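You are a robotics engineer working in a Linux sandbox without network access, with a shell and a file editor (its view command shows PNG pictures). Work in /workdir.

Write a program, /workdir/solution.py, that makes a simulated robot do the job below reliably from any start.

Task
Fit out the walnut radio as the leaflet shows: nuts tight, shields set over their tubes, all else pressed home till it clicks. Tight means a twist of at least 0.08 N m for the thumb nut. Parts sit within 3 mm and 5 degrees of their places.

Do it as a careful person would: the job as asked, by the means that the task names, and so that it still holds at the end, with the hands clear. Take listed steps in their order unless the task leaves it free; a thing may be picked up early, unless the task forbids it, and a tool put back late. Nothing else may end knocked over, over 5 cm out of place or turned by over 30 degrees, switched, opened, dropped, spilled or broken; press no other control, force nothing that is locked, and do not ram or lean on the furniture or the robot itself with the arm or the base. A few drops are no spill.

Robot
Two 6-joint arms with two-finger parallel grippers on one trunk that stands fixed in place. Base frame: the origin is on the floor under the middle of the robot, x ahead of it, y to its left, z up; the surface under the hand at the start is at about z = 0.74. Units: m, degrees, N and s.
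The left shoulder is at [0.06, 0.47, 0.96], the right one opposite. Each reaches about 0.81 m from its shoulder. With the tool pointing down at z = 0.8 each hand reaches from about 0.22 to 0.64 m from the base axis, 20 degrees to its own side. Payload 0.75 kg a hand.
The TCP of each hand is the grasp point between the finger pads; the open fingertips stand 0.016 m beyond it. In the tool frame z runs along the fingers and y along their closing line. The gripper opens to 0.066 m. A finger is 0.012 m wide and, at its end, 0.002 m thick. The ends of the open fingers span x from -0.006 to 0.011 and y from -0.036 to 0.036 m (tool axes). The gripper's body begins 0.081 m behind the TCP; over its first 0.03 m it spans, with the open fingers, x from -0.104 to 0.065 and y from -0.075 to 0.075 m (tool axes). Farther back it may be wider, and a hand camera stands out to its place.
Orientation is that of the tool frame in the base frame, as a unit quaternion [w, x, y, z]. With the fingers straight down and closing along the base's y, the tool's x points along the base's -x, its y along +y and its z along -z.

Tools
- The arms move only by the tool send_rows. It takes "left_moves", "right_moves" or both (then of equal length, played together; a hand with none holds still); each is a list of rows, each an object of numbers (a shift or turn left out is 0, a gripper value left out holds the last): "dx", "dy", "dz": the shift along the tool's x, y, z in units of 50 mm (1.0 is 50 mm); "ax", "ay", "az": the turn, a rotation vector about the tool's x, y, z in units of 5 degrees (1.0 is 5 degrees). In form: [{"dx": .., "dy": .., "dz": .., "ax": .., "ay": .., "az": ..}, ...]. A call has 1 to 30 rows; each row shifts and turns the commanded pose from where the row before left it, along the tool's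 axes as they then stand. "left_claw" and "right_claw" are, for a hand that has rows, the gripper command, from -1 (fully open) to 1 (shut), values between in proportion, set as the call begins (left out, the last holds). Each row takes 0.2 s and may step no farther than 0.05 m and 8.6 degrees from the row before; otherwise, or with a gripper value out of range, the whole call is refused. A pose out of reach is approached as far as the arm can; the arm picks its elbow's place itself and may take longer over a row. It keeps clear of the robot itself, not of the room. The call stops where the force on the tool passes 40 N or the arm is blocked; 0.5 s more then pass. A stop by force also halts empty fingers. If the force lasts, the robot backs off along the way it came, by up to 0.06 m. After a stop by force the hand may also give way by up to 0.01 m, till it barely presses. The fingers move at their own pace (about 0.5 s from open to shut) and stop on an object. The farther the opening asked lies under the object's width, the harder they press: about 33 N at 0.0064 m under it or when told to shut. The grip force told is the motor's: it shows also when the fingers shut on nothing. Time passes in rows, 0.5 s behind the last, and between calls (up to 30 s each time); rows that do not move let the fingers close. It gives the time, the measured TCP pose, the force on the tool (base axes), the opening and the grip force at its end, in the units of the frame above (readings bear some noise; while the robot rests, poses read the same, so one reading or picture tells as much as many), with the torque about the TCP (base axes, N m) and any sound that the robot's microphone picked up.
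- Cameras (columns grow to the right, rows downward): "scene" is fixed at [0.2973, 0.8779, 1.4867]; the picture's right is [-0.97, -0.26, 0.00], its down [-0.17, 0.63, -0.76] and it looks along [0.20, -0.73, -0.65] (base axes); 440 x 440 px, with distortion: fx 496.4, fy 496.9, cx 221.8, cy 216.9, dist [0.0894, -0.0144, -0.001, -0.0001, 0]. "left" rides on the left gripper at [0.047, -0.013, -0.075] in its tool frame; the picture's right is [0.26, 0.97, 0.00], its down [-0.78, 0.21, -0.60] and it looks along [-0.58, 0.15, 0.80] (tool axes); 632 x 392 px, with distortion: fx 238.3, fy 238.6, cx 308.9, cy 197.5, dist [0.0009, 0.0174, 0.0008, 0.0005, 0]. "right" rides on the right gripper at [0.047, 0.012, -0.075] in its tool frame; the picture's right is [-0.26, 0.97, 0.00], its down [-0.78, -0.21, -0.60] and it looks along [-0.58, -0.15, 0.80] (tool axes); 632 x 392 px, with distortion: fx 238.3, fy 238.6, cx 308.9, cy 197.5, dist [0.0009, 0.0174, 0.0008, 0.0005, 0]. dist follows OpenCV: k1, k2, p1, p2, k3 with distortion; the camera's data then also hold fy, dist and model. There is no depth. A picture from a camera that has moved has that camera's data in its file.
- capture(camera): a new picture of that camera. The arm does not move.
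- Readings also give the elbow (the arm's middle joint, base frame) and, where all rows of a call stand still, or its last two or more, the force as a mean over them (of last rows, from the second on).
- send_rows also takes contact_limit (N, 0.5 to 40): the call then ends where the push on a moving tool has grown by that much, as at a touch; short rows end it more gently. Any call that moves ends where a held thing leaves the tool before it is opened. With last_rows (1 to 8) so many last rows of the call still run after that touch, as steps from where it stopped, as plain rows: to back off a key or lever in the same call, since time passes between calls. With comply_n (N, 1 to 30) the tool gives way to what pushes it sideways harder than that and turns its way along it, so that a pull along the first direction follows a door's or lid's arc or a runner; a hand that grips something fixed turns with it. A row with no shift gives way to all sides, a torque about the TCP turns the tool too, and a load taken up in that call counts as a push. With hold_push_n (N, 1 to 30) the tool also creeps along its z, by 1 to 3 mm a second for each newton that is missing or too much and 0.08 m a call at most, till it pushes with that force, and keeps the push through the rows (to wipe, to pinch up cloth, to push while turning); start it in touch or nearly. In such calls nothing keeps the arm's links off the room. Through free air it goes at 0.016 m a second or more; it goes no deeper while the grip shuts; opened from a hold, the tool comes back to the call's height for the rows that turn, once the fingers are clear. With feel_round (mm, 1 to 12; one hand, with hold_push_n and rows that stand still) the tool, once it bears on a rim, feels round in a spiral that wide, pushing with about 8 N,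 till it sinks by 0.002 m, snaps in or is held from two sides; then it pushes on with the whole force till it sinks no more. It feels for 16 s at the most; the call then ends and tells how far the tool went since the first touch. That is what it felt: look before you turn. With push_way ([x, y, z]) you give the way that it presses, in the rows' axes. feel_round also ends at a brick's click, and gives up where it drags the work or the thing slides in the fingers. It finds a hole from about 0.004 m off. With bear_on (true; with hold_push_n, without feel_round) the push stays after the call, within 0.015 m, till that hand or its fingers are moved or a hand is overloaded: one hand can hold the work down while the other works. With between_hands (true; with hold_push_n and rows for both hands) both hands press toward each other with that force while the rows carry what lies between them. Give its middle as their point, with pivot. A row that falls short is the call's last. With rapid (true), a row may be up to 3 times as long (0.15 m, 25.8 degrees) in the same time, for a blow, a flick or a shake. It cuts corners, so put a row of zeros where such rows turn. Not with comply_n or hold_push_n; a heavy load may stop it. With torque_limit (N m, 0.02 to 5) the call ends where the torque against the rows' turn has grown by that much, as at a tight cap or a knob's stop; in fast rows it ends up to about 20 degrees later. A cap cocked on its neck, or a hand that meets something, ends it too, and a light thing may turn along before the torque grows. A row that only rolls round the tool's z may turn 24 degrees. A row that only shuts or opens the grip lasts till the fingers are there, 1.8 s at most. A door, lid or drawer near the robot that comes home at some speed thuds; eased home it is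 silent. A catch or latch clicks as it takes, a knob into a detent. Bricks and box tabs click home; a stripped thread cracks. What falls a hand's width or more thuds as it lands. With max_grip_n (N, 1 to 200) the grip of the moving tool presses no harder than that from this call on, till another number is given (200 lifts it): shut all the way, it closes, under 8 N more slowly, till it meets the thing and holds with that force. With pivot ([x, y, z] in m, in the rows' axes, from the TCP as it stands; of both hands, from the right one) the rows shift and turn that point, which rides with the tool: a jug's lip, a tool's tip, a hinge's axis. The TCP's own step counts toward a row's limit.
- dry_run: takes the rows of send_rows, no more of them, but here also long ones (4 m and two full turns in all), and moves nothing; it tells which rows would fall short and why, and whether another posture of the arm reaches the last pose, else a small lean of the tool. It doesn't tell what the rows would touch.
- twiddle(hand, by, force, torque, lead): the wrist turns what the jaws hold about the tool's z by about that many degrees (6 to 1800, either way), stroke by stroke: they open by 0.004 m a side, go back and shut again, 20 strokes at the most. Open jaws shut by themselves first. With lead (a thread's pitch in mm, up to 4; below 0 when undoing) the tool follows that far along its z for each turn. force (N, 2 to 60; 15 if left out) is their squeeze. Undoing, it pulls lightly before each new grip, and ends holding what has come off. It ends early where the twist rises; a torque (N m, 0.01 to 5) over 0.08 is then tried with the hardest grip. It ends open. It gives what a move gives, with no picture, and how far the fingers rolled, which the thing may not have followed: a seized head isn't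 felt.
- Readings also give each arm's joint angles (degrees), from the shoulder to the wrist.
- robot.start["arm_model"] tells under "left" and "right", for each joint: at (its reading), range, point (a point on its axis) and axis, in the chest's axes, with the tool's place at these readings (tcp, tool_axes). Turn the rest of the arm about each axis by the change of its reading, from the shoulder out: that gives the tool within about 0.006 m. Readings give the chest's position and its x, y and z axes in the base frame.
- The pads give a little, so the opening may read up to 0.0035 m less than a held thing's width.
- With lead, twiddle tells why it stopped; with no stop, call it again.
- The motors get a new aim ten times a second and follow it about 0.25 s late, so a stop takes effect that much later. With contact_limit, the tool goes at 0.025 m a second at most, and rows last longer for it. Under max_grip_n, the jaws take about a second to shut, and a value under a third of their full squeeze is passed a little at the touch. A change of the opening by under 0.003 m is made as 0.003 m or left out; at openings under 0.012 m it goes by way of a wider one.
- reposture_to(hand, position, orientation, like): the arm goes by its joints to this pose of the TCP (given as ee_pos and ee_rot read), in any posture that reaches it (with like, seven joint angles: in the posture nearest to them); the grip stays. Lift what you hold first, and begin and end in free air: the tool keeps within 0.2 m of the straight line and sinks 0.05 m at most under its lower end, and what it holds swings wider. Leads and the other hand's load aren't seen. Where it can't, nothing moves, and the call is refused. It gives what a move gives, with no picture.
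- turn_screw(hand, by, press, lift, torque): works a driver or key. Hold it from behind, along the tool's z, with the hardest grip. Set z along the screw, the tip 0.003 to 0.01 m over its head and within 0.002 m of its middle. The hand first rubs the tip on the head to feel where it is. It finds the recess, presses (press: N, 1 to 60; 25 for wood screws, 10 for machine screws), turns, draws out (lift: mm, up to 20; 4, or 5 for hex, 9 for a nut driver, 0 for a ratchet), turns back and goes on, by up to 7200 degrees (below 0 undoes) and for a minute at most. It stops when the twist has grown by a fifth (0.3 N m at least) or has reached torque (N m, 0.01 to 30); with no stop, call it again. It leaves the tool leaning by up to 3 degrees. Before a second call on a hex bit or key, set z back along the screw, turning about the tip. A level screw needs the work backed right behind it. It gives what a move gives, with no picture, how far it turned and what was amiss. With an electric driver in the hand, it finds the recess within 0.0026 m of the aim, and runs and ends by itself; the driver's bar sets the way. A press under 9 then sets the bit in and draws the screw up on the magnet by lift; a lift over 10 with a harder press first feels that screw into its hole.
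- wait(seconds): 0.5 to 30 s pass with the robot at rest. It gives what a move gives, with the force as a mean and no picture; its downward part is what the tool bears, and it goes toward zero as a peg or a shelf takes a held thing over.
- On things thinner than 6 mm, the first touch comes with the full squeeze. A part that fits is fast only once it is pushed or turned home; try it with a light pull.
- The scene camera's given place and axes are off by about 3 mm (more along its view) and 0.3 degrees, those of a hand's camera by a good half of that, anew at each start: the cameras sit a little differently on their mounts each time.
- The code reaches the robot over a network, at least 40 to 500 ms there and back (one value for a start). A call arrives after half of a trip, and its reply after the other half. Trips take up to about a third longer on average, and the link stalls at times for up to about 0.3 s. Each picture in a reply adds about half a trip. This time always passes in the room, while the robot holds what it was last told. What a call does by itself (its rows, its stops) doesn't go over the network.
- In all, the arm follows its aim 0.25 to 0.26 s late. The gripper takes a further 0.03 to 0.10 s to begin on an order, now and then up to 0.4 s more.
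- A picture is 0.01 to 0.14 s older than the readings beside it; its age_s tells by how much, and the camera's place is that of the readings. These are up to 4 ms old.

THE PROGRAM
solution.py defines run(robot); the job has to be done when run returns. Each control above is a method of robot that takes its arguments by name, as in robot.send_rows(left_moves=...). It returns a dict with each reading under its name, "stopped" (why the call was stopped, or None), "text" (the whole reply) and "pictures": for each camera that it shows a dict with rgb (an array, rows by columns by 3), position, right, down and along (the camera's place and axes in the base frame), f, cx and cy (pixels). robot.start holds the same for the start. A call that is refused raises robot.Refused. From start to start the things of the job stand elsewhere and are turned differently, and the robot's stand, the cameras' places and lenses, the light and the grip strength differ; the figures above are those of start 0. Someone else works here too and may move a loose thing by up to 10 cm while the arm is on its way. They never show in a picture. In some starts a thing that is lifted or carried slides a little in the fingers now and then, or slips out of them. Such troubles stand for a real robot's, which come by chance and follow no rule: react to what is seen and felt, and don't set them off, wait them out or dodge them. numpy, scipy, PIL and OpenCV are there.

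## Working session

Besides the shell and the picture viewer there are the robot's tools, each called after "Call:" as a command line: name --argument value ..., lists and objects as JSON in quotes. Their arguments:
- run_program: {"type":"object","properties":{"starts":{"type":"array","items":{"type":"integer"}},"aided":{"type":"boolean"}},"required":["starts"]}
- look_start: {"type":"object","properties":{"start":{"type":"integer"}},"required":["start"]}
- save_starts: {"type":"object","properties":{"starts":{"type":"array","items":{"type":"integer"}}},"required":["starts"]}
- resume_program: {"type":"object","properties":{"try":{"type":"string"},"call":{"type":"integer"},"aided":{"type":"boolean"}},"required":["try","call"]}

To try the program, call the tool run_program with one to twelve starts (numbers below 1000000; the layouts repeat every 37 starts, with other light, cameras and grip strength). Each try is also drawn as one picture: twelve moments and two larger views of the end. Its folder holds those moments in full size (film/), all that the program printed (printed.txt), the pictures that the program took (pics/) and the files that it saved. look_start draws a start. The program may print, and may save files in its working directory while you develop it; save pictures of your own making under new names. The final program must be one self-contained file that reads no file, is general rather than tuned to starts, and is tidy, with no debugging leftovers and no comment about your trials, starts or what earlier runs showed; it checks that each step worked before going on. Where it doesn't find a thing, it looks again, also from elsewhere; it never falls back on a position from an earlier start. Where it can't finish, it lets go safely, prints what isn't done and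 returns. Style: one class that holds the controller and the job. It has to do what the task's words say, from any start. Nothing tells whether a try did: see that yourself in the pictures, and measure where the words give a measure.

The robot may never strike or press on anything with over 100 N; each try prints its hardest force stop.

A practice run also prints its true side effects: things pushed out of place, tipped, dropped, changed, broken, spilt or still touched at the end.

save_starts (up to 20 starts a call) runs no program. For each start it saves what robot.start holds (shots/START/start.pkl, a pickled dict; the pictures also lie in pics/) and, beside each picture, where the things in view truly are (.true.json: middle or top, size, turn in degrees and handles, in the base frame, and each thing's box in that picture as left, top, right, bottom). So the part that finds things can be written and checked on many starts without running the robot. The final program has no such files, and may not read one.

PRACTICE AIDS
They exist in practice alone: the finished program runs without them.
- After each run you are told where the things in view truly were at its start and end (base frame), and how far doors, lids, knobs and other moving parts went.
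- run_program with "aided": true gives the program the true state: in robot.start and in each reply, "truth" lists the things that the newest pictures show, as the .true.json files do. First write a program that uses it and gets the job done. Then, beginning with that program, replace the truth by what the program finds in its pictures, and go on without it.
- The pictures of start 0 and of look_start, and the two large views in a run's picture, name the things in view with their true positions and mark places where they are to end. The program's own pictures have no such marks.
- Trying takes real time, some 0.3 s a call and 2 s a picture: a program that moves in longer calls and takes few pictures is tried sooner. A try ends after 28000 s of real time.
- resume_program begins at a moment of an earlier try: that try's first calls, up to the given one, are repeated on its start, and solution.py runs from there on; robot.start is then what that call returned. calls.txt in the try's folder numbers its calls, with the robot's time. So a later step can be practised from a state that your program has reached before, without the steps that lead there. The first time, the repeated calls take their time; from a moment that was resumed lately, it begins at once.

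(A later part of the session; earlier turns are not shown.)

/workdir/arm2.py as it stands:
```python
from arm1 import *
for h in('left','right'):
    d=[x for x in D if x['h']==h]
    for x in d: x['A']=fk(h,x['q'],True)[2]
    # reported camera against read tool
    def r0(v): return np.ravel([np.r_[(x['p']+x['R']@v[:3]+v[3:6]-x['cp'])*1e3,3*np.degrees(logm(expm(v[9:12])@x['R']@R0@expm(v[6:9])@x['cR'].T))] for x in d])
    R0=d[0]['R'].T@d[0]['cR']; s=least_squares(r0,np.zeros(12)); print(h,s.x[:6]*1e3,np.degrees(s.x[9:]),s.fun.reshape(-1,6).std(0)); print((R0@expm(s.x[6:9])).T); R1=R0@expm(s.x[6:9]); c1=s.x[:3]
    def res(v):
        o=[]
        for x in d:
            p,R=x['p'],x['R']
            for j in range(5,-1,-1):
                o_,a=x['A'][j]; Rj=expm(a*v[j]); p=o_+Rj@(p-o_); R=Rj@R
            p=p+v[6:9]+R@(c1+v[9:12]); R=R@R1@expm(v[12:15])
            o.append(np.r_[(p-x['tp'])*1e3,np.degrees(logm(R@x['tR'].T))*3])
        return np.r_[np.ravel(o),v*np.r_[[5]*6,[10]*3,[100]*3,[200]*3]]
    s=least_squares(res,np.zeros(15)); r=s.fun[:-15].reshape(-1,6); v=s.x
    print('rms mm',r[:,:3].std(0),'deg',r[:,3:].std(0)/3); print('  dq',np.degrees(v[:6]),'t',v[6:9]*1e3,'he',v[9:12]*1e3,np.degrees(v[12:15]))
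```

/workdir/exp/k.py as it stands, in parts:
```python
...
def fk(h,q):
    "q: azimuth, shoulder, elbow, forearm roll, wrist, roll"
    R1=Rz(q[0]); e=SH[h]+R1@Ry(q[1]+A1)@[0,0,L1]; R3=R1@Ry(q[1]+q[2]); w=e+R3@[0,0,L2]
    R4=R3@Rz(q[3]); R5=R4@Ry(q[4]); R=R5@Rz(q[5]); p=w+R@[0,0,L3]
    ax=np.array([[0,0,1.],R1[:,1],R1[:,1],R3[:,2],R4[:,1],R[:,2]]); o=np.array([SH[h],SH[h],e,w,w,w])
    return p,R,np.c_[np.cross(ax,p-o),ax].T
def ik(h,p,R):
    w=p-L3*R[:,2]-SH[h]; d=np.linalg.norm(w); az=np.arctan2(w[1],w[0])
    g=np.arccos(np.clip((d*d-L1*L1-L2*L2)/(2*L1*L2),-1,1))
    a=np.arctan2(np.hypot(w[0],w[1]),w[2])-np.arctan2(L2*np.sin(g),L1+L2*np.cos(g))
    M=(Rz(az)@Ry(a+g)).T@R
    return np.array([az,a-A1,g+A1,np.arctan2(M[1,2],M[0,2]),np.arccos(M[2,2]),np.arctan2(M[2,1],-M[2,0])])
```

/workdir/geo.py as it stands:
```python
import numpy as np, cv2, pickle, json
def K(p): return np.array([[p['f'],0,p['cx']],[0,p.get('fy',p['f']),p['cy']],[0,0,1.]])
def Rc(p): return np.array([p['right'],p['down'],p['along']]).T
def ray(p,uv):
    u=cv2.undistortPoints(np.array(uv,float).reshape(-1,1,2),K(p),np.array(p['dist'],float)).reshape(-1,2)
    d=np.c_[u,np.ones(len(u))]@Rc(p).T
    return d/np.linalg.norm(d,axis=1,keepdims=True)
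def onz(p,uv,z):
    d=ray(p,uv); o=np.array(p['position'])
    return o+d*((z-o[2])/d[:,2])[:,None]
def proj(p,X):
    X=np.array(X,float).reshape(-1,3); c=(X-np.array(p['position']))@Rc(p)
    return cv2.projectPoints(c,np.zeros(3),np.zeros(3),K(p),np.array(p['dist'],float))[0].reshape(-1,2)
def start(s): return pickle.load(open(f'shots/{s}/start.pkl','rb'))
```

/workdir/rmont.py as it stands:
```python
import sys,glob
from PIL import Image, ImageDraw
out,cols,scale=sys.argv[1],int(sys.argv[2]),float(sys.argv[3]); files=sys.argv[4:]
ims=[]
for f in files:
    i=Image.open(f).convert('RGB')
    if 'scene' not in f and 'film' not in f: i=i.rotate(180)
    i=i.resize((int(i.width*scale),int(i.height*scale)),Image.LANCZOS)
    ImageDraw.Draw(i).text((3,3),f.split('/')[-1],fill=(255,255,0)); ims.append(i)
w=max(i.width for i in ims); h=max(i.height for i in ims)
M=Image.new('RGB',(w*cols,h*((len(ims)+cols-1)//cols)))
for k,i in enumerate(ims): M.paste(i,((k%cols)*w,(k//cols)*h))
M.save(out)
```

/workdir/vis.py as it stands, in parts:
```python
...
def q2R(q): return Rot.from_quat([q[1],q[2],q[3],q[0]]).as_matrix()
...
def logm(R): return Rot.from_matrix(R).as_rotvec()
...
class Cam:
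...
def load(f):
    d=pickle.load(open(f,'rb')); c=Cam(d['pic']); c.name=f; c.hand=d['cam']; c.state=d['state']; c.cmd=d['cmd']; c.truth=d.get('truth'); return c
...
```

View /workdir/v/m.png

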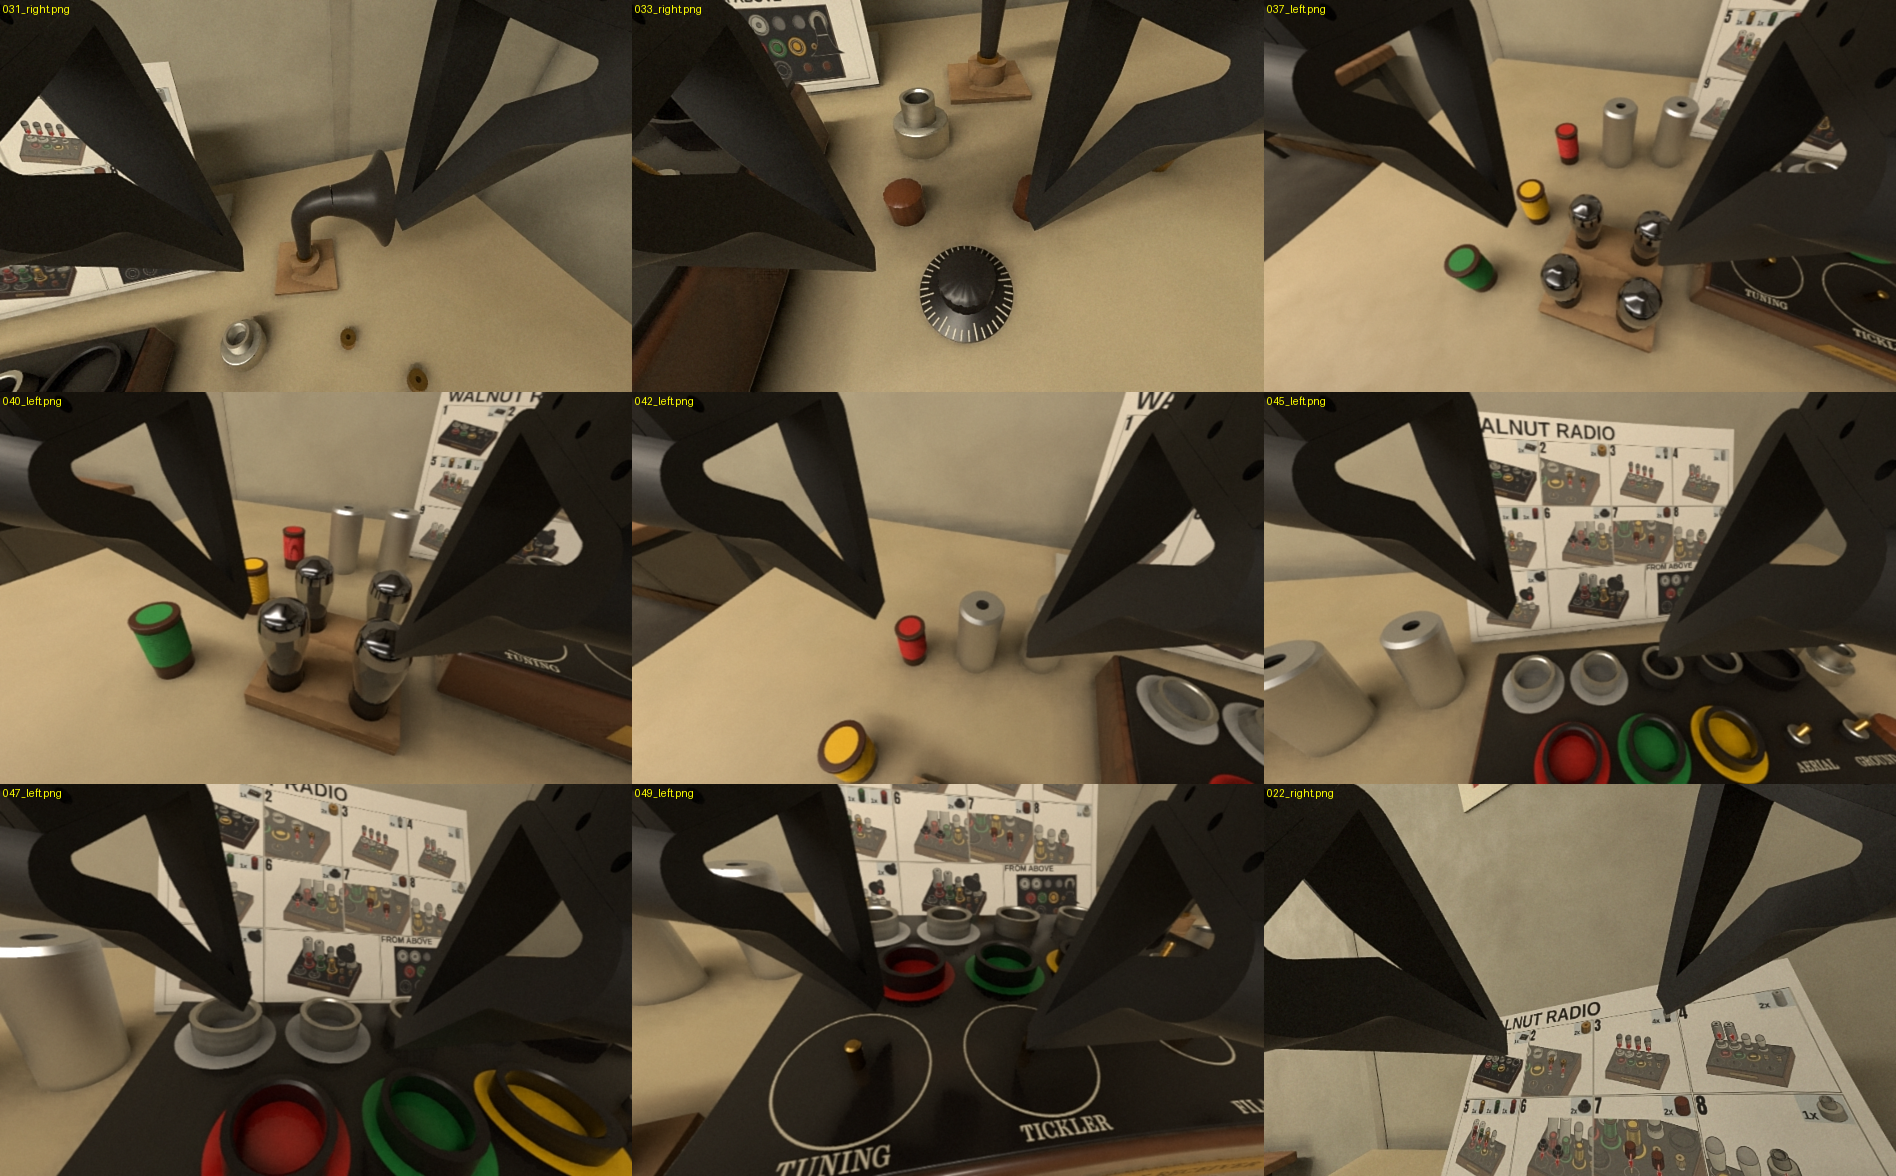

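```bash
cd /workdir; ls runs/006_start2 | head -30; cat > t1.py <<'E'
import pickle,numpy as np
from vis import *
for n in range(6):
    s=pickle.load(open(f'shots/{n}/start.pkl','rb'))
    if n==0:
        print([k for k in s]); print([(j['range']) for j in s['arm_model']['right']['joints']] if 'joints' in s['arm_model']['right'] else s['arm_model']['right']); print({k:v for k,v in s['pictures']['right'].items() if k!='rgb'})
    for h in('left','right'):
        c=Cam(s['pictures'][h]); p=np.array(s[h+'_ee_pos']); R=q2R(s[h+'_ee_rot'])
        print(n,h,np.round(R.T@(c.p-p)*1e3,1),np.round(np.degrees(logm(R.T@c.R)),2),p,s['chest position'])
E
python t1.py; tail -40 solution.py
```

```text
calls.txt
film
film.png
log.pkl
p001.pkl
p002.pkl
p003.pkl
p004.pkl
p005.pkl
p006.pkl
p007.pkl
p008.pkl
p009.pkl
p010.pkl
p011.pkl
p012.pkl
p013.pkl
p014.pkl
p015.pkl
p016.pkl
p017.pkl
p018.pkl
p019.pkl
p020.pkl
p021.pkl
p022.pkl
p023.pkl
p024.pkl
pics
printed.txt
['stopped', 'text', 't', 'left_ee_pos', 'left_ee_rot', 'left_ft_force', 'left_wrist_torque', 'left_gripper_width', 'left_finger_force', 'left_joint angles', 'left_elbow', 'right_ee_pos', 'right_ee_rot', 'right_ft_force', 'right_wrist_torque', 'right_gripper_width', 'right_finger_force', 'right_joint angles', 'right_elbow', 'chest position', 'chest axes', 'pictures', 'arm_model']
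{'at': [36.88, 14.15, 0.0, 81.68, 0.01, 85.15, 36.63], 'range': [[-175.0, 175.0], [-104.0, 70.0], [0.0, 0.0], [2.0, 178.0], [-175.0, 175.0], [-105.0, 126.0], [-175.0, 175.0]], 'point': [[0.06, -0.47, -0.0481], [0.06, -0.47, 0.0], [0.06, -0.47, 0.0], [0.1649, -0.3913, 0.2763], [0.324, -0.2719, 0.256], [0.4036, -0.2122, 0.2458], [0.4021, -0.2132, 0.1411]], 'axis': [[0.0, 0.0, 1.0], [-0.6002, 0.7998, 0.0], [0.0, 0.0, 0.0], [-0.6002, 0.7998, 0.0], [0.7957, 0.5971, -0.1017], [-0.6002, 0.7999, 0.0002], [-0.0138, -0.0101, -0.9999]], 'slides': [False, False, False, False, False, False, False], 'tcp': [0.4009, -0.2142, 0.0461], 'tool_axes': [[-0.9999, -0.0035, 0.0131], [-0.0037, 0.9999, -0.0101], [-0.013, -0.0101, -0.9999]]}
{'position': array([ 0.355 , -0.2005,  1.0822]), 'right': array([ 0.2519,  0.9676, -0.0129]), 'down': array([ 0.7842, -0.1962,  0.5887]), 'along': array([ 0.5672, -0.1584, -0.8082]), 'f': 238.3, 'cx': 308.9, 'cy': 197.5, 'fy': 238.6, 'dist': array([0.0009, 0.0174, 0.0008, 0.0005, 0.    ]), 'model': 'radial', 'age_s': 0.113}
0 left [ 48.1 -12.8 -75.7] [-31.27 -23.97  72.36] [0.2732 0.0937 1.083 ] [-0.0001, -0.0001, 0.96]
0 right [ 47.1  13.2 -75.8] [-25.64 -33.33 100.79] [ 0.4012 -0.2143  1.006 ] [-0.0001, -0.0001, 0.96]
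1 left [ 47.8 -12.8 -75.6] [-31.15 -23.87  72.46] [0.3489 0.6862 0.9729] [-0.0, 0.0001, 0.9598]
1 right [ 47.   13.  -75.5] [-25.66 -33.37 100.83] [ 0.3153 -0.1589  1.0984] [-0.0, 0.0001, 0.9598]
2 left [ 46.1 -13.  -75.7] [-31.01 -24.02  72.48] [0.3352 0.1097 1.0203] [0.0, -0.0001, 0.9599]
2 right [ 47.8  12.6 -75.6] [-25.48 -33.39 100.8 ] [ 0.3072 -0.1747  1.0774] [0.0, -0.0001, 0.9599]
3 left [ 46.2 -12.7 -75.7] [-31.16 -23.97  72.43] [0.339  0.0975 1.022 ] [0.0001, -0.0001, 0.9602]
3 right [ 47.4  12.1 -75.6] [-25.7  -33.32 100.77] [ 0.3666 -0.1997  1.0416] [0.0001, -0.0001, 0.9602]
4 left [ 47.  -12.  -75.2] [-31.18 -23.9   72.46] [0.335  0.11   1.0063] [-0.0001, -0.0001, 0.96]
4 right [ 46.7  12.3 -75.5] [-25.63 -33.36 100.88] [ 0.4479 -0.3136  1.0287] [-0.0001, -0.0001, 0.96]
5 left [ 48.2 -13.2 -75.6] [-31.19 -23.93  72.3 ] [0.3426 0.0836 1.0123] [-0.0, 0.0001, 0.9601]
5 right [ 47.   13.3 -75.4] [-25.69 -33.36 100.79] [ 0.3068 -0.1752  1.0944] [-0.0, 0.0001, 0.9601]
        return s.last
    def snap(s,cam,name=None):
        r=s.r.capture(camera=cam)
        s.n+=1
        pickle.dump(dict(pic=r['pictures'][cam],cam=cam,state={k:v for k,v in s.last.items() if k not in('pictures','text')},cmd=s.cmd.copy(),truth=r.get('truth')),open((name or 'p%03d'%s.n)+'.pkl','wb'))
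        return r
def Rz(a): c,s=np.cos(a),np.sin(a); return np.array([[c,-s,0],[s,c,0],[0,0,1.]])
def Ry(a): c,s=np.cos(a),np.sin(a); return np.array([[c,0,s],[0,1.,0],[-s,0,c]])
L1,L2,L3,A1=np.hypot(.3,.06),.3,.2,np.arctan2(.06,.3)
def fk(h,q):
    "q: azimuth, shoulder, elbow, forearm roll, wrist, roll"
    R1=Rz(q[0]); e=SH[h]+R1@Ry(q[1]+A1)@[0,0,L1]; R3=R1@Ry(q[1]+q[2]); w=e+R3@[0,0,L2]
    R4=R3@Rz(q[3]); R5=R4@Ry(q[4]); R=R5@Rz(q[5]); p=w+R@[0,0,L3]
    ax=np.array([[0,0,1.],R1[:,1],R1[:,1],R3[:,2],R4[:,1],R[:,2]]); o=np.array([SH[h],SH[h],e,w,w,w])
    return p,R,np.c_[np.cross(ax,p-o),ax].T
def ik(h,p,R):
    w=p-L3*R[:,2]-SH[h]; d=np.linalg.norm(w); az=np.arctan2(w[1],w[0])
    g=np.arccos(np.clip((d*d-L1*L1-L2*L2)/(2*L1*L2),-1,1))
    a=np.arctan2(np.hypot(w[0],w[1]),w[2])-np.arctan2(L2*np.sin(g),L1+L2*np.cos(g))
    M=(Rz(az)@Ry(a+g)).T@R
    return np.array([az,a-A1,g+A1,np.arctan2(M[1,2],M[0,2]),np.arccos(M[2,2]),np.arctan2(M[2,1],-M[2,0])])
def run(robot):
    b=B(robot); log=[]
    park={'left':[0.3,0.45,1.05],'right':[0.3,-0.45,1.05]}
    for h in park: b.go(h,park[h],tool(0,0),claw=-1,quiet=True)
    def rec(h,tag):
        log.append(dict(h=h,tag=tag,t=b.last['t'],cmd=b.cmd[h],pose=b.pose(h),qr=np.array(b.last[h+'_joint angles']),F=np.r_[b.last[h+'_ft_force'],b.last[h+'_wrist_torque']],w=b.last[h+'_gripper_width']))
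    h='left'; p=np.array([0.55,0.08,0.95]); R=tool(azim(h,p),30)
    q=Rot.from_matrix(R).as_quat()
    b.last=robot.reposture_to(hand=h,position=list(p),orientation=[q[3],q[0],q[1],q[2]]); print(b.last['text']); b.cmd[h]=(p,R); rec(h,'rep')
    a=np.radians(azim(h,p)); ax={'t':np.array([-np.sin(a),np.cos(a),0]),'r':np.array([np.cos(a),np.sin(a),0]),'z':np.array([0,0,-1.])}
    for k,u in ax.items():
        for rep in range(2):
            for s in list(range(1,11))+list(range(9,-1,-1)):
                b.go(h,p+u*s*(0.001 if k!='z' else 0.003),R,quiet=True); rec(h,k)
    for i in range(8): b.go(h,p,R,quiet=True); rec(h,'still')
    for rep in range(8):
        b.go(h,p+[0,0,0.03],R,quiet=True); b.go(h,p,R,quiet=True,step=0.03 if rep<4 else 0.003); rec(h,'down')
    print(robot.dry_run(left_moves=[{'dz':1}]*6)['text'])
    pickle.dump(log,open('log.pkl','wb'))
```

```bash
cd /workdir; python arm2.py | tail -20; cat > t2.py <<'E'
exec(open('exp/k.py').read())
for n in (2,3):
    log=pickle.load(open(f'runs/006_start{n}/log.pkl','rb'))
    A=[];
    for l in log:
        h=l['h']; q=ik(h,*l['pose']); qc=ik(h,*l['cmd']); J=fk(h,q)[2]
        A.append(np.r_[qc-q,J.T@l['F']])
    A=np.array(A)
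    for j in range(6):
        k,b=np.polyfit(A[:,j],A[:,6+j],1); print(n,j,'K',round(k,1),'b',round(b,3),'rms',np.std(A[:,6+j]-k*A[:,j]-b).round(3),'range',np.degrees([A[:,j].min(),A[:,j].max()]).round(2))
E
python t2.py; sed -n 1,12p runs/006_start2/printed.txt | cut -c1-900
```

```text
left [ 47.2285 -11.9678 -75.223   -0.9121  -0.9102   0.3908] [0.0753 0.0014 0.1316] [0.3745 0.4213 0.4147 0.2672 0.3643 0.2901]
[[ 0.2535  0.9673  0.0013]
 [-0.7758  0.2041 -0.5971]
 [-0.5778  0.1504  0.8022]]
rms mm [0.331  0.4027 0.3882] deg [0.0986 0.1359 0.1128]
  dq [-0.1219 -0.3057 -0.2069  1.2625  0.4191  0.3683] t [ 3.6362  2.0182 -8.0268] he [ 0.1885 -0.8273  0.8429] [-0.0527  0.1027  0.0782]
right [ 47.2112  12.4642 -75.2332   0.0827   0.4867   0.257 ] [-0.0313  0.1097 -0.0824] [0.3514 0.445  0.5182 0.2885 0.3638 0.3096]
[[-0.2541  0.9672 -0.0014]
 [-0.7746 -0.2044 -0.5985]
 [-0.5791 -0.151   0.8012]]
rms mm [0.5069 0.4444 0.5971] deg [0.1055 0.135  0.1049]
  dq [ 0.2589 -0.2326  0.6734 -1.6614  0.3931 -4.4393] t [ 3.1133  4.014  -4.9037] he [-0.6578 -0.7361  2.022 ] [-0.1902 -0.0577 -0.045 ]
-1 0.0659
-0.6 0.0531
-0.2 0.04
0.2 0.026
0.6 0.013
1 0.0
-1 0.0659
-0.6 0.0531
-0.2 0.04
0.2 0.026
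0.6 0.013
1 0.0Traceback (most recent call last):
  File "/workdir/t2.py", line 6, in <module>
    h=l['h']; q=ik(h,*l['pose']); qc=ik(h,*l['cmd']); J=fk(h,q)[2]
                      ~^^^^^^^^
KeyError: 'pose'
```

```bash
cd /workdir; sed -i 's/for n in (2,3)/for n in (3,)/; s/006_start/007_start/' t2.py; python t2.py; sed -n 1,14p runs/007_start3/printed.txt | cut -c1-900; python - <<'E'
import pickle,numpy as np
np.set_printoptions(precision=2,suppress=True,linewidth=200)
exec(open('/workdir/exp/k.py').read())
log=pickle.load(open('/workdir/runs/007_start3/log.pkl','rb'))
for l in log[-22:-6]: print(l['tag'],l['t'],l['pose'][0],l['qr'],np.round(l['F'],1))
D=pickle.load(open('/workdir/arm1.pkl','rb'))
for x in D[:8]: print(np.round(x['R'].T@(x['cp']-x['p'])*1e3,1))
E
```

```text
3 0 K -38.2 b 0.03 rms 0.314 range [-0.22  0.39]
3 1 K -4.5 b 0.116 rms 0.75 range [-2.54 -0.25]
3 2 K -167.6 b -0.752 rms 0.881 range [-1.18  0.5 ]
3 3 K 2.0 b 0.002 rms 0.082 range [-0.43  0.09]
3 4 K 147.7 b 0.81 rms 0.818 range [-0.81  0.14]
3 5 K 2.1 b -0.004 rms 0.021 range [-0.29  0.37]
t: 8.3
left_ee_pos: [0.5455, 0.0813, 0.9385]
left_ee_rot: [0.23, 0.321, 0.915, -0.081]
left_ft_force: [-5.8, 5.4, -1.6]
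left_wrist_torque: [0.01, 0.1, 0.04]
left_gripper_width: 0.066
left_finger_force: 0.1
left_joint angles: [38.7, 37.8, 0.0, 61.1, -0.1, 53.0, 0.1]
left_elbow: [0.24, 0.3259, 1.161]
right_ee_pos: [0.2988, -0.4507, 1.0475]
right_ee_rot: [0.002, 0.003, 1.0, 0.005]
right_ft_force: [3.1, 0.4, 1.2]
right_wrist_torque: [-0.02, -0.14, -0.02]
right_gripper_width: 0.066
z 147.2 [0.5471 0.0824 0.9162] [38.6 39.2  0.  62.7 -0.2 50.3  0. ] [-3.8  2.8 -1.8 -0.1 -0.1  0. ]
z 148.5 [0.5474 0.0822 0.9187] [38.6 39.2  0.  62.2 -0.2 50.8  0. ] [-3.   2.  -2.1 -0.  -0.1  0. ]
z 149.7 [0.5472 0.0824 0.9194] [38.6 39.2  0.  62.1 -0.2 51.1  0. ] [-2.7  2.5 -2.2 -0.1 -0.1  0. ]
z 150.8 [0.547  0.0825 0.9211] [38.6 39.2  0.  61.7 -0.2 51.7  0. ] [-1.9  1.2 -2.8 -0.1 -0.1 -0. ]
z 152.1 [0.5471 0.082  0.9239] [38.6 39.1  0.  61.2 -0.2 52.2  0. ] [-1.9  1.7 -2.4 -0.1 -0.1 -0. ]
z 153.2 [0.5471 0.0824 0.9249] [38.6 39.1  0.  61.  -0.2 52.6  0. ] [-1.   1.7 -2.7 -0.1 -0.1  0. ]
still 154.5 [0.5472 0.0824 0.9255] [38.6 39.1  0.  61.  -0.2 52.6  0. ] [-0.8  1.1 -1.8 -0.1 -0.1  0. ]
still 155.7 [0.5473 0.0823 0.926 ] [38.6 39.1  0.  60.9 -0.2 52.6  0. ] [-0.9  0.  -2.  -0.  -0.1 -0. ]
still 156.9 [0.5473 0.0821 0.9265] [38.6 39.   0.  60.9 -0.2 52.6  0. ] [ 0.1 -0.2 -2.4 -0.1 -0.1  0. ]
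still 158.2 [0.5474 0.0821 0.9269] [38.6 39.   0.  60.9 -0.2 52.6  0. ] [-0.1 -0.9 -1.6 -0.1 -0.1 -0. ]
still 159.3 [0.5475 0.0821 0.927 ] [38.6 39.   0.  60.8 -0.2 52.6  0. ] [ 0.4 -0.7 -1.9 -0.  -0.1 -0. ]
still 160.5 [0.5476 0.082  0.9273] [38.6 39.   0.  60.8 -0.2 52.7  0. ] [ 0.   0.1 -1.8 -0.  -0.   0. ]
still 161.7 [0.5478 0.082  0.928 ] [38.6 39.   0.  60.8 -0.2 52.7  0. ] [ 0.5 -0.8 -1.8 -0.1 -0.   0. ]
still 162.9 [0.5478 0.0819 0.9283] [38.6 38.9  0.  60.8 -0.2 52.7  0. ] [ 0.9  0.4 -1.4 -0.1 -0.  -0. ]
down 165.7 [0.5493 0.0809 0.9332] [38.6 38.9  0.  60.1 -0.2 52.9  0. ] [ 4.3 -3.4  2.1  0.1  0.1 -0. ]
down 168.5 [0.5488 0.0811 0.9339] [38.6 38.8  0.  60.  -0.2 53.2  0. ] [ 5.6 -3.8  0.5  0.1  0.1 -0. ]
[ 47.7 -13.2 -75.5]
[ 48.2 -13.7 -75.9]
[ 48.  -12.  -75.8]
[ 46.6 -13.7 -75.7]
[ 47.6 -12.5 -75.6]
[ 47.3 -13.2 -75.7]
[ 47.4 -13.1 -76. ]
[ 48.  -13.2 -75. ]
```

```bash
cd /workdir; cat cal2.py; cat ortho.py; cat fing.py | head -40; python rmont.py v/m.png 5 0.85 shots/{0,1,2,3,4,5,6,7,8,9,10,11,12,13,14,15,16,17,18,19}/pics/*scene.png
```

```text
from cal1 import *
import cal1
P.update(xn=.003,yn0=-.09,yn1=-.14,hw=.010,rw=.007,xh=.07,yh=-.126,hh=.014,rho=.029,rhi=.025,hx=.106,hy=.161,hxf=.106,hyr=.161,hc=.014,rci2=.017,rco2=.021,xt2=.07,yk=0)
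m0=cal1.model
def line(a,b,N,n):
    X=np.linspace(a,b,n); return X,np.tile((np.array(b)-a)/np.linalg.norm(np.array(b)-a),(n,1)),np.tile(np.array(N,float),(n,1))
def model(P):
    M,cups=m0(P); E=[tuple(M)]; z=P['zp']
    def add(name,g,w,ridge=False): n=len(g[0]); E.append((*g,np.tile(w,(n,1)),np.full(n,ridge),np.full(n,name,dtype='U8')))
    add('back',line([P['hx'],-.15,z],[P['hx'],.15,z],[1,0,0],50),GREY)
    add('left',line([-.1,P['hy'],z],[.1,P['hy'],z],[0,1,0],40),np.array([1,0,-.5]))
    add('right',line([-.1,-P['hyr'],z],[.1,-P['hyr'],z],[0,-1,0],40),np.array([1,0,-.5]))
    add('front',line([-P['hxf'],-.15,z],[-P['hxf'],.15,z],[-1,0,0],50),np.array([1,0,-.5]))
    for i in range(2): add('w%d'%i,circle([P['xn'],P['yn%d'%i],z+P['hw']],P['rw'],24),GREY)
    add('hi',circle([P['xh'],P['yh'],z+P['hh']],P['rhi'],60,-1),GREY*2)
    add('ho',circle([P['xh'],P['yh'],z+P['hh']],P['rho'],60),GREY*2)
    for i in range(3):
        add('cti%d'%i,circle([P['xc'],P['yc%d'%i],z+P['hc']],P['rci2'],40),np.array(COL[i]))
    cups+=[(P['xh'],P['yh'],P['rhi'],P['rho'],z,z+P['hh']-.0002)]
    cups=[(*c[:5],c[5]-.0001) for c in cups]
    return [np.concatenate(a) for a in zip(*E)],cups
def getcams():
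    cams=[load(f) for f in sorted(glob.glob('runs/005_start1/p0*.pkl'))]
    for c,p in zip(cams,pickle.load(open('poses1.pkl','rb'))):
        c.mask=cv2.imread(f'v/mask_{c.hand}.png',0); c.pose=p; c.pose0=(c.p-[.492,.038,0],c.R)
    return cams
if __name__=='__main__':
  cams=getcams()
  free=[k for k in P if k not in('zp','xt','yt0','yt3','zg','rco2','xt2','yk')]
  for rnd,R in enumerate((5,4,3,3,2,2,2)):
    M,cups=model(P)
    for c in cams:
        c.pose,c.q,c.e=fit(c,c.pose,M,cups,(R,))
        if c.q<0.45 and rnd in(2,4):
            g=[d for d in cams if d.hand==c.hand and d.q>.55]
            dR=Rot.from_matrix([d.pose0[1].T@d.pose[1] for d in g]).mean().as_matrix(); dp=np.mean([d.pose0[1].T@(d.pose[0]-d.pose0[0]) for d in g],0)
            c.pose,c.q,c.e=fit(c,(c.pose0[0]+c.pose0[1]@dp,c.pose0[1]@dR),M,cups)
    good=[c for c in cams if c.q>0.45]
    for c in good: c.m=match(c,c.pose,M,cups,R)
    for it in range(3):
        X=model(P)[0][0]; dX=[(model({**P,k:P[k]+1e-5})[0][0]-X)/1e-5 for k in free]
        H=np.eye(len(free))*1e2; g=np.zeros(len(free)); S=[]
        for c in good:
            idx,q,n,st=c.m
            f=lambda p,X_:((c.proj(X_,p)-q)*n).sum(1)
            r=f(c.pose,X[idx]); A=np.array([(f(bump(c.pose,e*1e-5),X[idx])-r)/1e-5 for e in np.eye(6)]).T
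            G=np.array([(f(c.pose,X[idx]+e*1e-5)-r)/1e-5 for e in np.eye(3)]).T
            Bm=np.array([(G*d[idx]).sum(1) for d in dX]).T
            w=1/(1+(r/(R/4))**2)*np.minimum(st/15,1)
            AA=np.linalg.inv(A.T@(A*w[:,None])); AB=A.T@(Bm*w[:,None]); Ar=A.T@(w*r)
            H+=Bm.T@(Bm*w[:,None])-AB.T@AA@AB; g+=Bm.T@(w*r)-AB.T@AA@Ar; S.append((AA,AB,Ar)); c.r=r
        d=-np.linalg.solve(H,g)
        for k,v in zip(free,d): P[k]+=v
        for c,(AA,AB,Ar) in zip(good,S): c.pose=bump(c.pose,-AA@(Ar+AB@d))
    print(rnd,len(good),np.mean([c.q for c in good]),np.median(np.abs(np.concatenate([c.r for c in good]))))
  print({k:round(float(v)*1e3,2) for k,v in P.items()})
  nm=np.concatenate([M[5][c.m[0]] for c in good]); r=np.concatenate([c.r for c in good])
  print({str(k):(int((nm==k).sum()),round(float(np.median(r[nm==k])),2),round(float(np.median(np.abs(r[nm==k]))),2)) for k in np.unique(nm)})
  pickle.dump((P,[(c.pose,c.q) for c in cams]),open('poses2.pkl','wb'))
  M,cups=model(P)
  ims=[draw(cams[k],cams[k].pose,M,cups,1.5) for k in(1,11,50,40)]
  cv2.imwrite('v/a.png',np.vstack([np.hstack(ims[:2]),np.hstack(ims[2:])]))
from geo import *
def truth(s):
    seen={}
    for c in ['scene','left','right']:
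        for t in json.load(open(f'shots/{s}/pics/000_{c}.true.json'))['things']: seen[(t['name'],tuple(t['centre']))]=t
    return list(seen.values())
def radio(s):
    t=[t for t in truth(s) if t['name']=='walnut radio'][0]; return np.array(t['centre'][:2]),np.radians(t['yaw']+90)
def ortho(p,c,a,z,res=0.0005,hx=0.14,hy=0.2):
    X,Y=np.meshgrid(np.arange(hx,-hx,-res),np.arange(hy,-hy,-res),indexing='ij')
    P=np.stack([c[0]+np.cos(a)*X-np.sin(a)*Y,c[1]+np.sin(a)*X+np.cos(a)*Y,0*X+z],-1)
    uv=proj(p,P).reshape(*X.shape,2).astype(np.float32)
    return cv2.remap(p['rgb'],uv[...,0],uv[...,1],cv2.INTER_CUBIC)
if __name__=='__main__':
    for s in range(20): print(s,radio(s)[0],round(np.degrees(radio(s)[1])))
    for z in (0.78,0.785,0.79,0.795,0.80,0.805):
        ims=[ortho(start(s)['pictures']['scene'],*radio(s),z,0.001) for s in (0,1,4,5,7,8,9,10,11,12,13,15,18,16,19)]
        m=np.median(ims,0); g=cv2.GaussianBlur(m.mean(2),(0,0),1)
        print(z,np.abs(cv2.Laplacian(g,cv2.CV_64F))[170:240,60:340].mean())
    ims=[ortho(start(s)['pictures']['scene'],*radio(s),0.79) for s in (1,13,12,19)]
    cv2.imwrite('v/a.png',np.vstack([np.hstack(ims[:2]),np.hstack(ims[2:])])[...,::-1])
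from vis import *
from geo import start
data=[]
for s in(2,3):
    fs=sorted(glob.glob(f'runs/006_start{s}/p0*.pkl'))
    for k in range(6):
        cs=[load(fs[12+k]),load(fs[18+k])]; c=cs[1]; d=start(s); c0=Cam(d['pictures']['right']); R=q2R(d['right_ee_rot'])
        g=np.maximum(*[(x.img[...,0]-x.img[...,2]) for x in cs]); m=((g<11)|(np.maximum(*[x.img.mean(2) for x in cs])<72)).astype('uint8')
        m=cv2.morphologyEx(m,cv2.MORPH_OPEN,np.ones((3,3)))
        n,l=cv2.connectedComponents(1-m); big=[i for i in range(1,n) if l[0].tolist().count(i) or l[-1].tolist().count(i)]
        m=(~np.isin(l,big)).astype('uint8')
        data.append((c,(np.array([.0471,.0127,-.0756]),expm(np.radians([-25.64,-33.38,100.8]))),c.state['right_gripper_width'],m))
A=np.array([[.008,0,.016],[-.004,0,.016],[.008,.002,.016],[.02,0,-.04],[-.022,0,-.055],[.018,.02,-.035],[-.01,.02,-.04]])
Bq=np.array([[.022,0.005,-.05],[.022,.026,-.05],[.018,0.005,-.035],[.018,.026,-.035],[-.02,0.003,-.06],[-.02,.026,-.06],[0,0.005,-.07],[0,.026,-.07]])
def mask(c,pose,w,V):
    m=np.zeros((c.h,c.w),'uint8')
    for H in(V[:7],V[7:]):
        for sg in(1,-1):
            X=(H+[0,w/2,0])*[1,sg,1]; C=(X-pose[0])@pose[1]; uv=C[:,:2]/np.maximum(C[:,2:],.004)*c.f+c.c
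            cv2.fillConvexPoly(m,cv2.convexHull(np.round(uv*8).astype('int32')),1,shift=3)
    return m
def cost(V,dd): 
    t=0
    for k,(c,pose,w,m) in enumerate(data):
        a=mask(c,(pose[0]+dd[k//6],pose[1]),w,V); W=np.exp(-np.hypot(*np.ogrid[-170:222,-309:323])/150) if k==0 and 'W' not in globals() else globals()['W']; globals()['W']=W
        t+=(W*(m>a)).sum()*2+(W*(a>m)).sum()
    return t
V=np.r_[A,Bq]; dd=np.zeros((2,3)); best=cost(V,dd)
for st in(.001,.001,.001,.002,.001,.001,.0005,.0005,.0005,.0005):
    for arr in(V,dd):
      for i in range(len(arr)):
        for j in range(3):
            if arr is V and ((j==1 and i in(0,1,3,4)) or (j==2 and i in(0,1,2))): continue
            for sg in(1,-1):
                while 1:
                    arr[i,j]+=sg*st*(1 if arr is V else .25); v=cost(V,dd)+1e9*(dd**2).sum()
                    if v<best-1: best=v
                    else: arr[i,j]-=sg*st*(1 if arr is V else .25); break
    print(st,best)
print(np.round(V*1e3,1).tolist(),dd*1e3)
```

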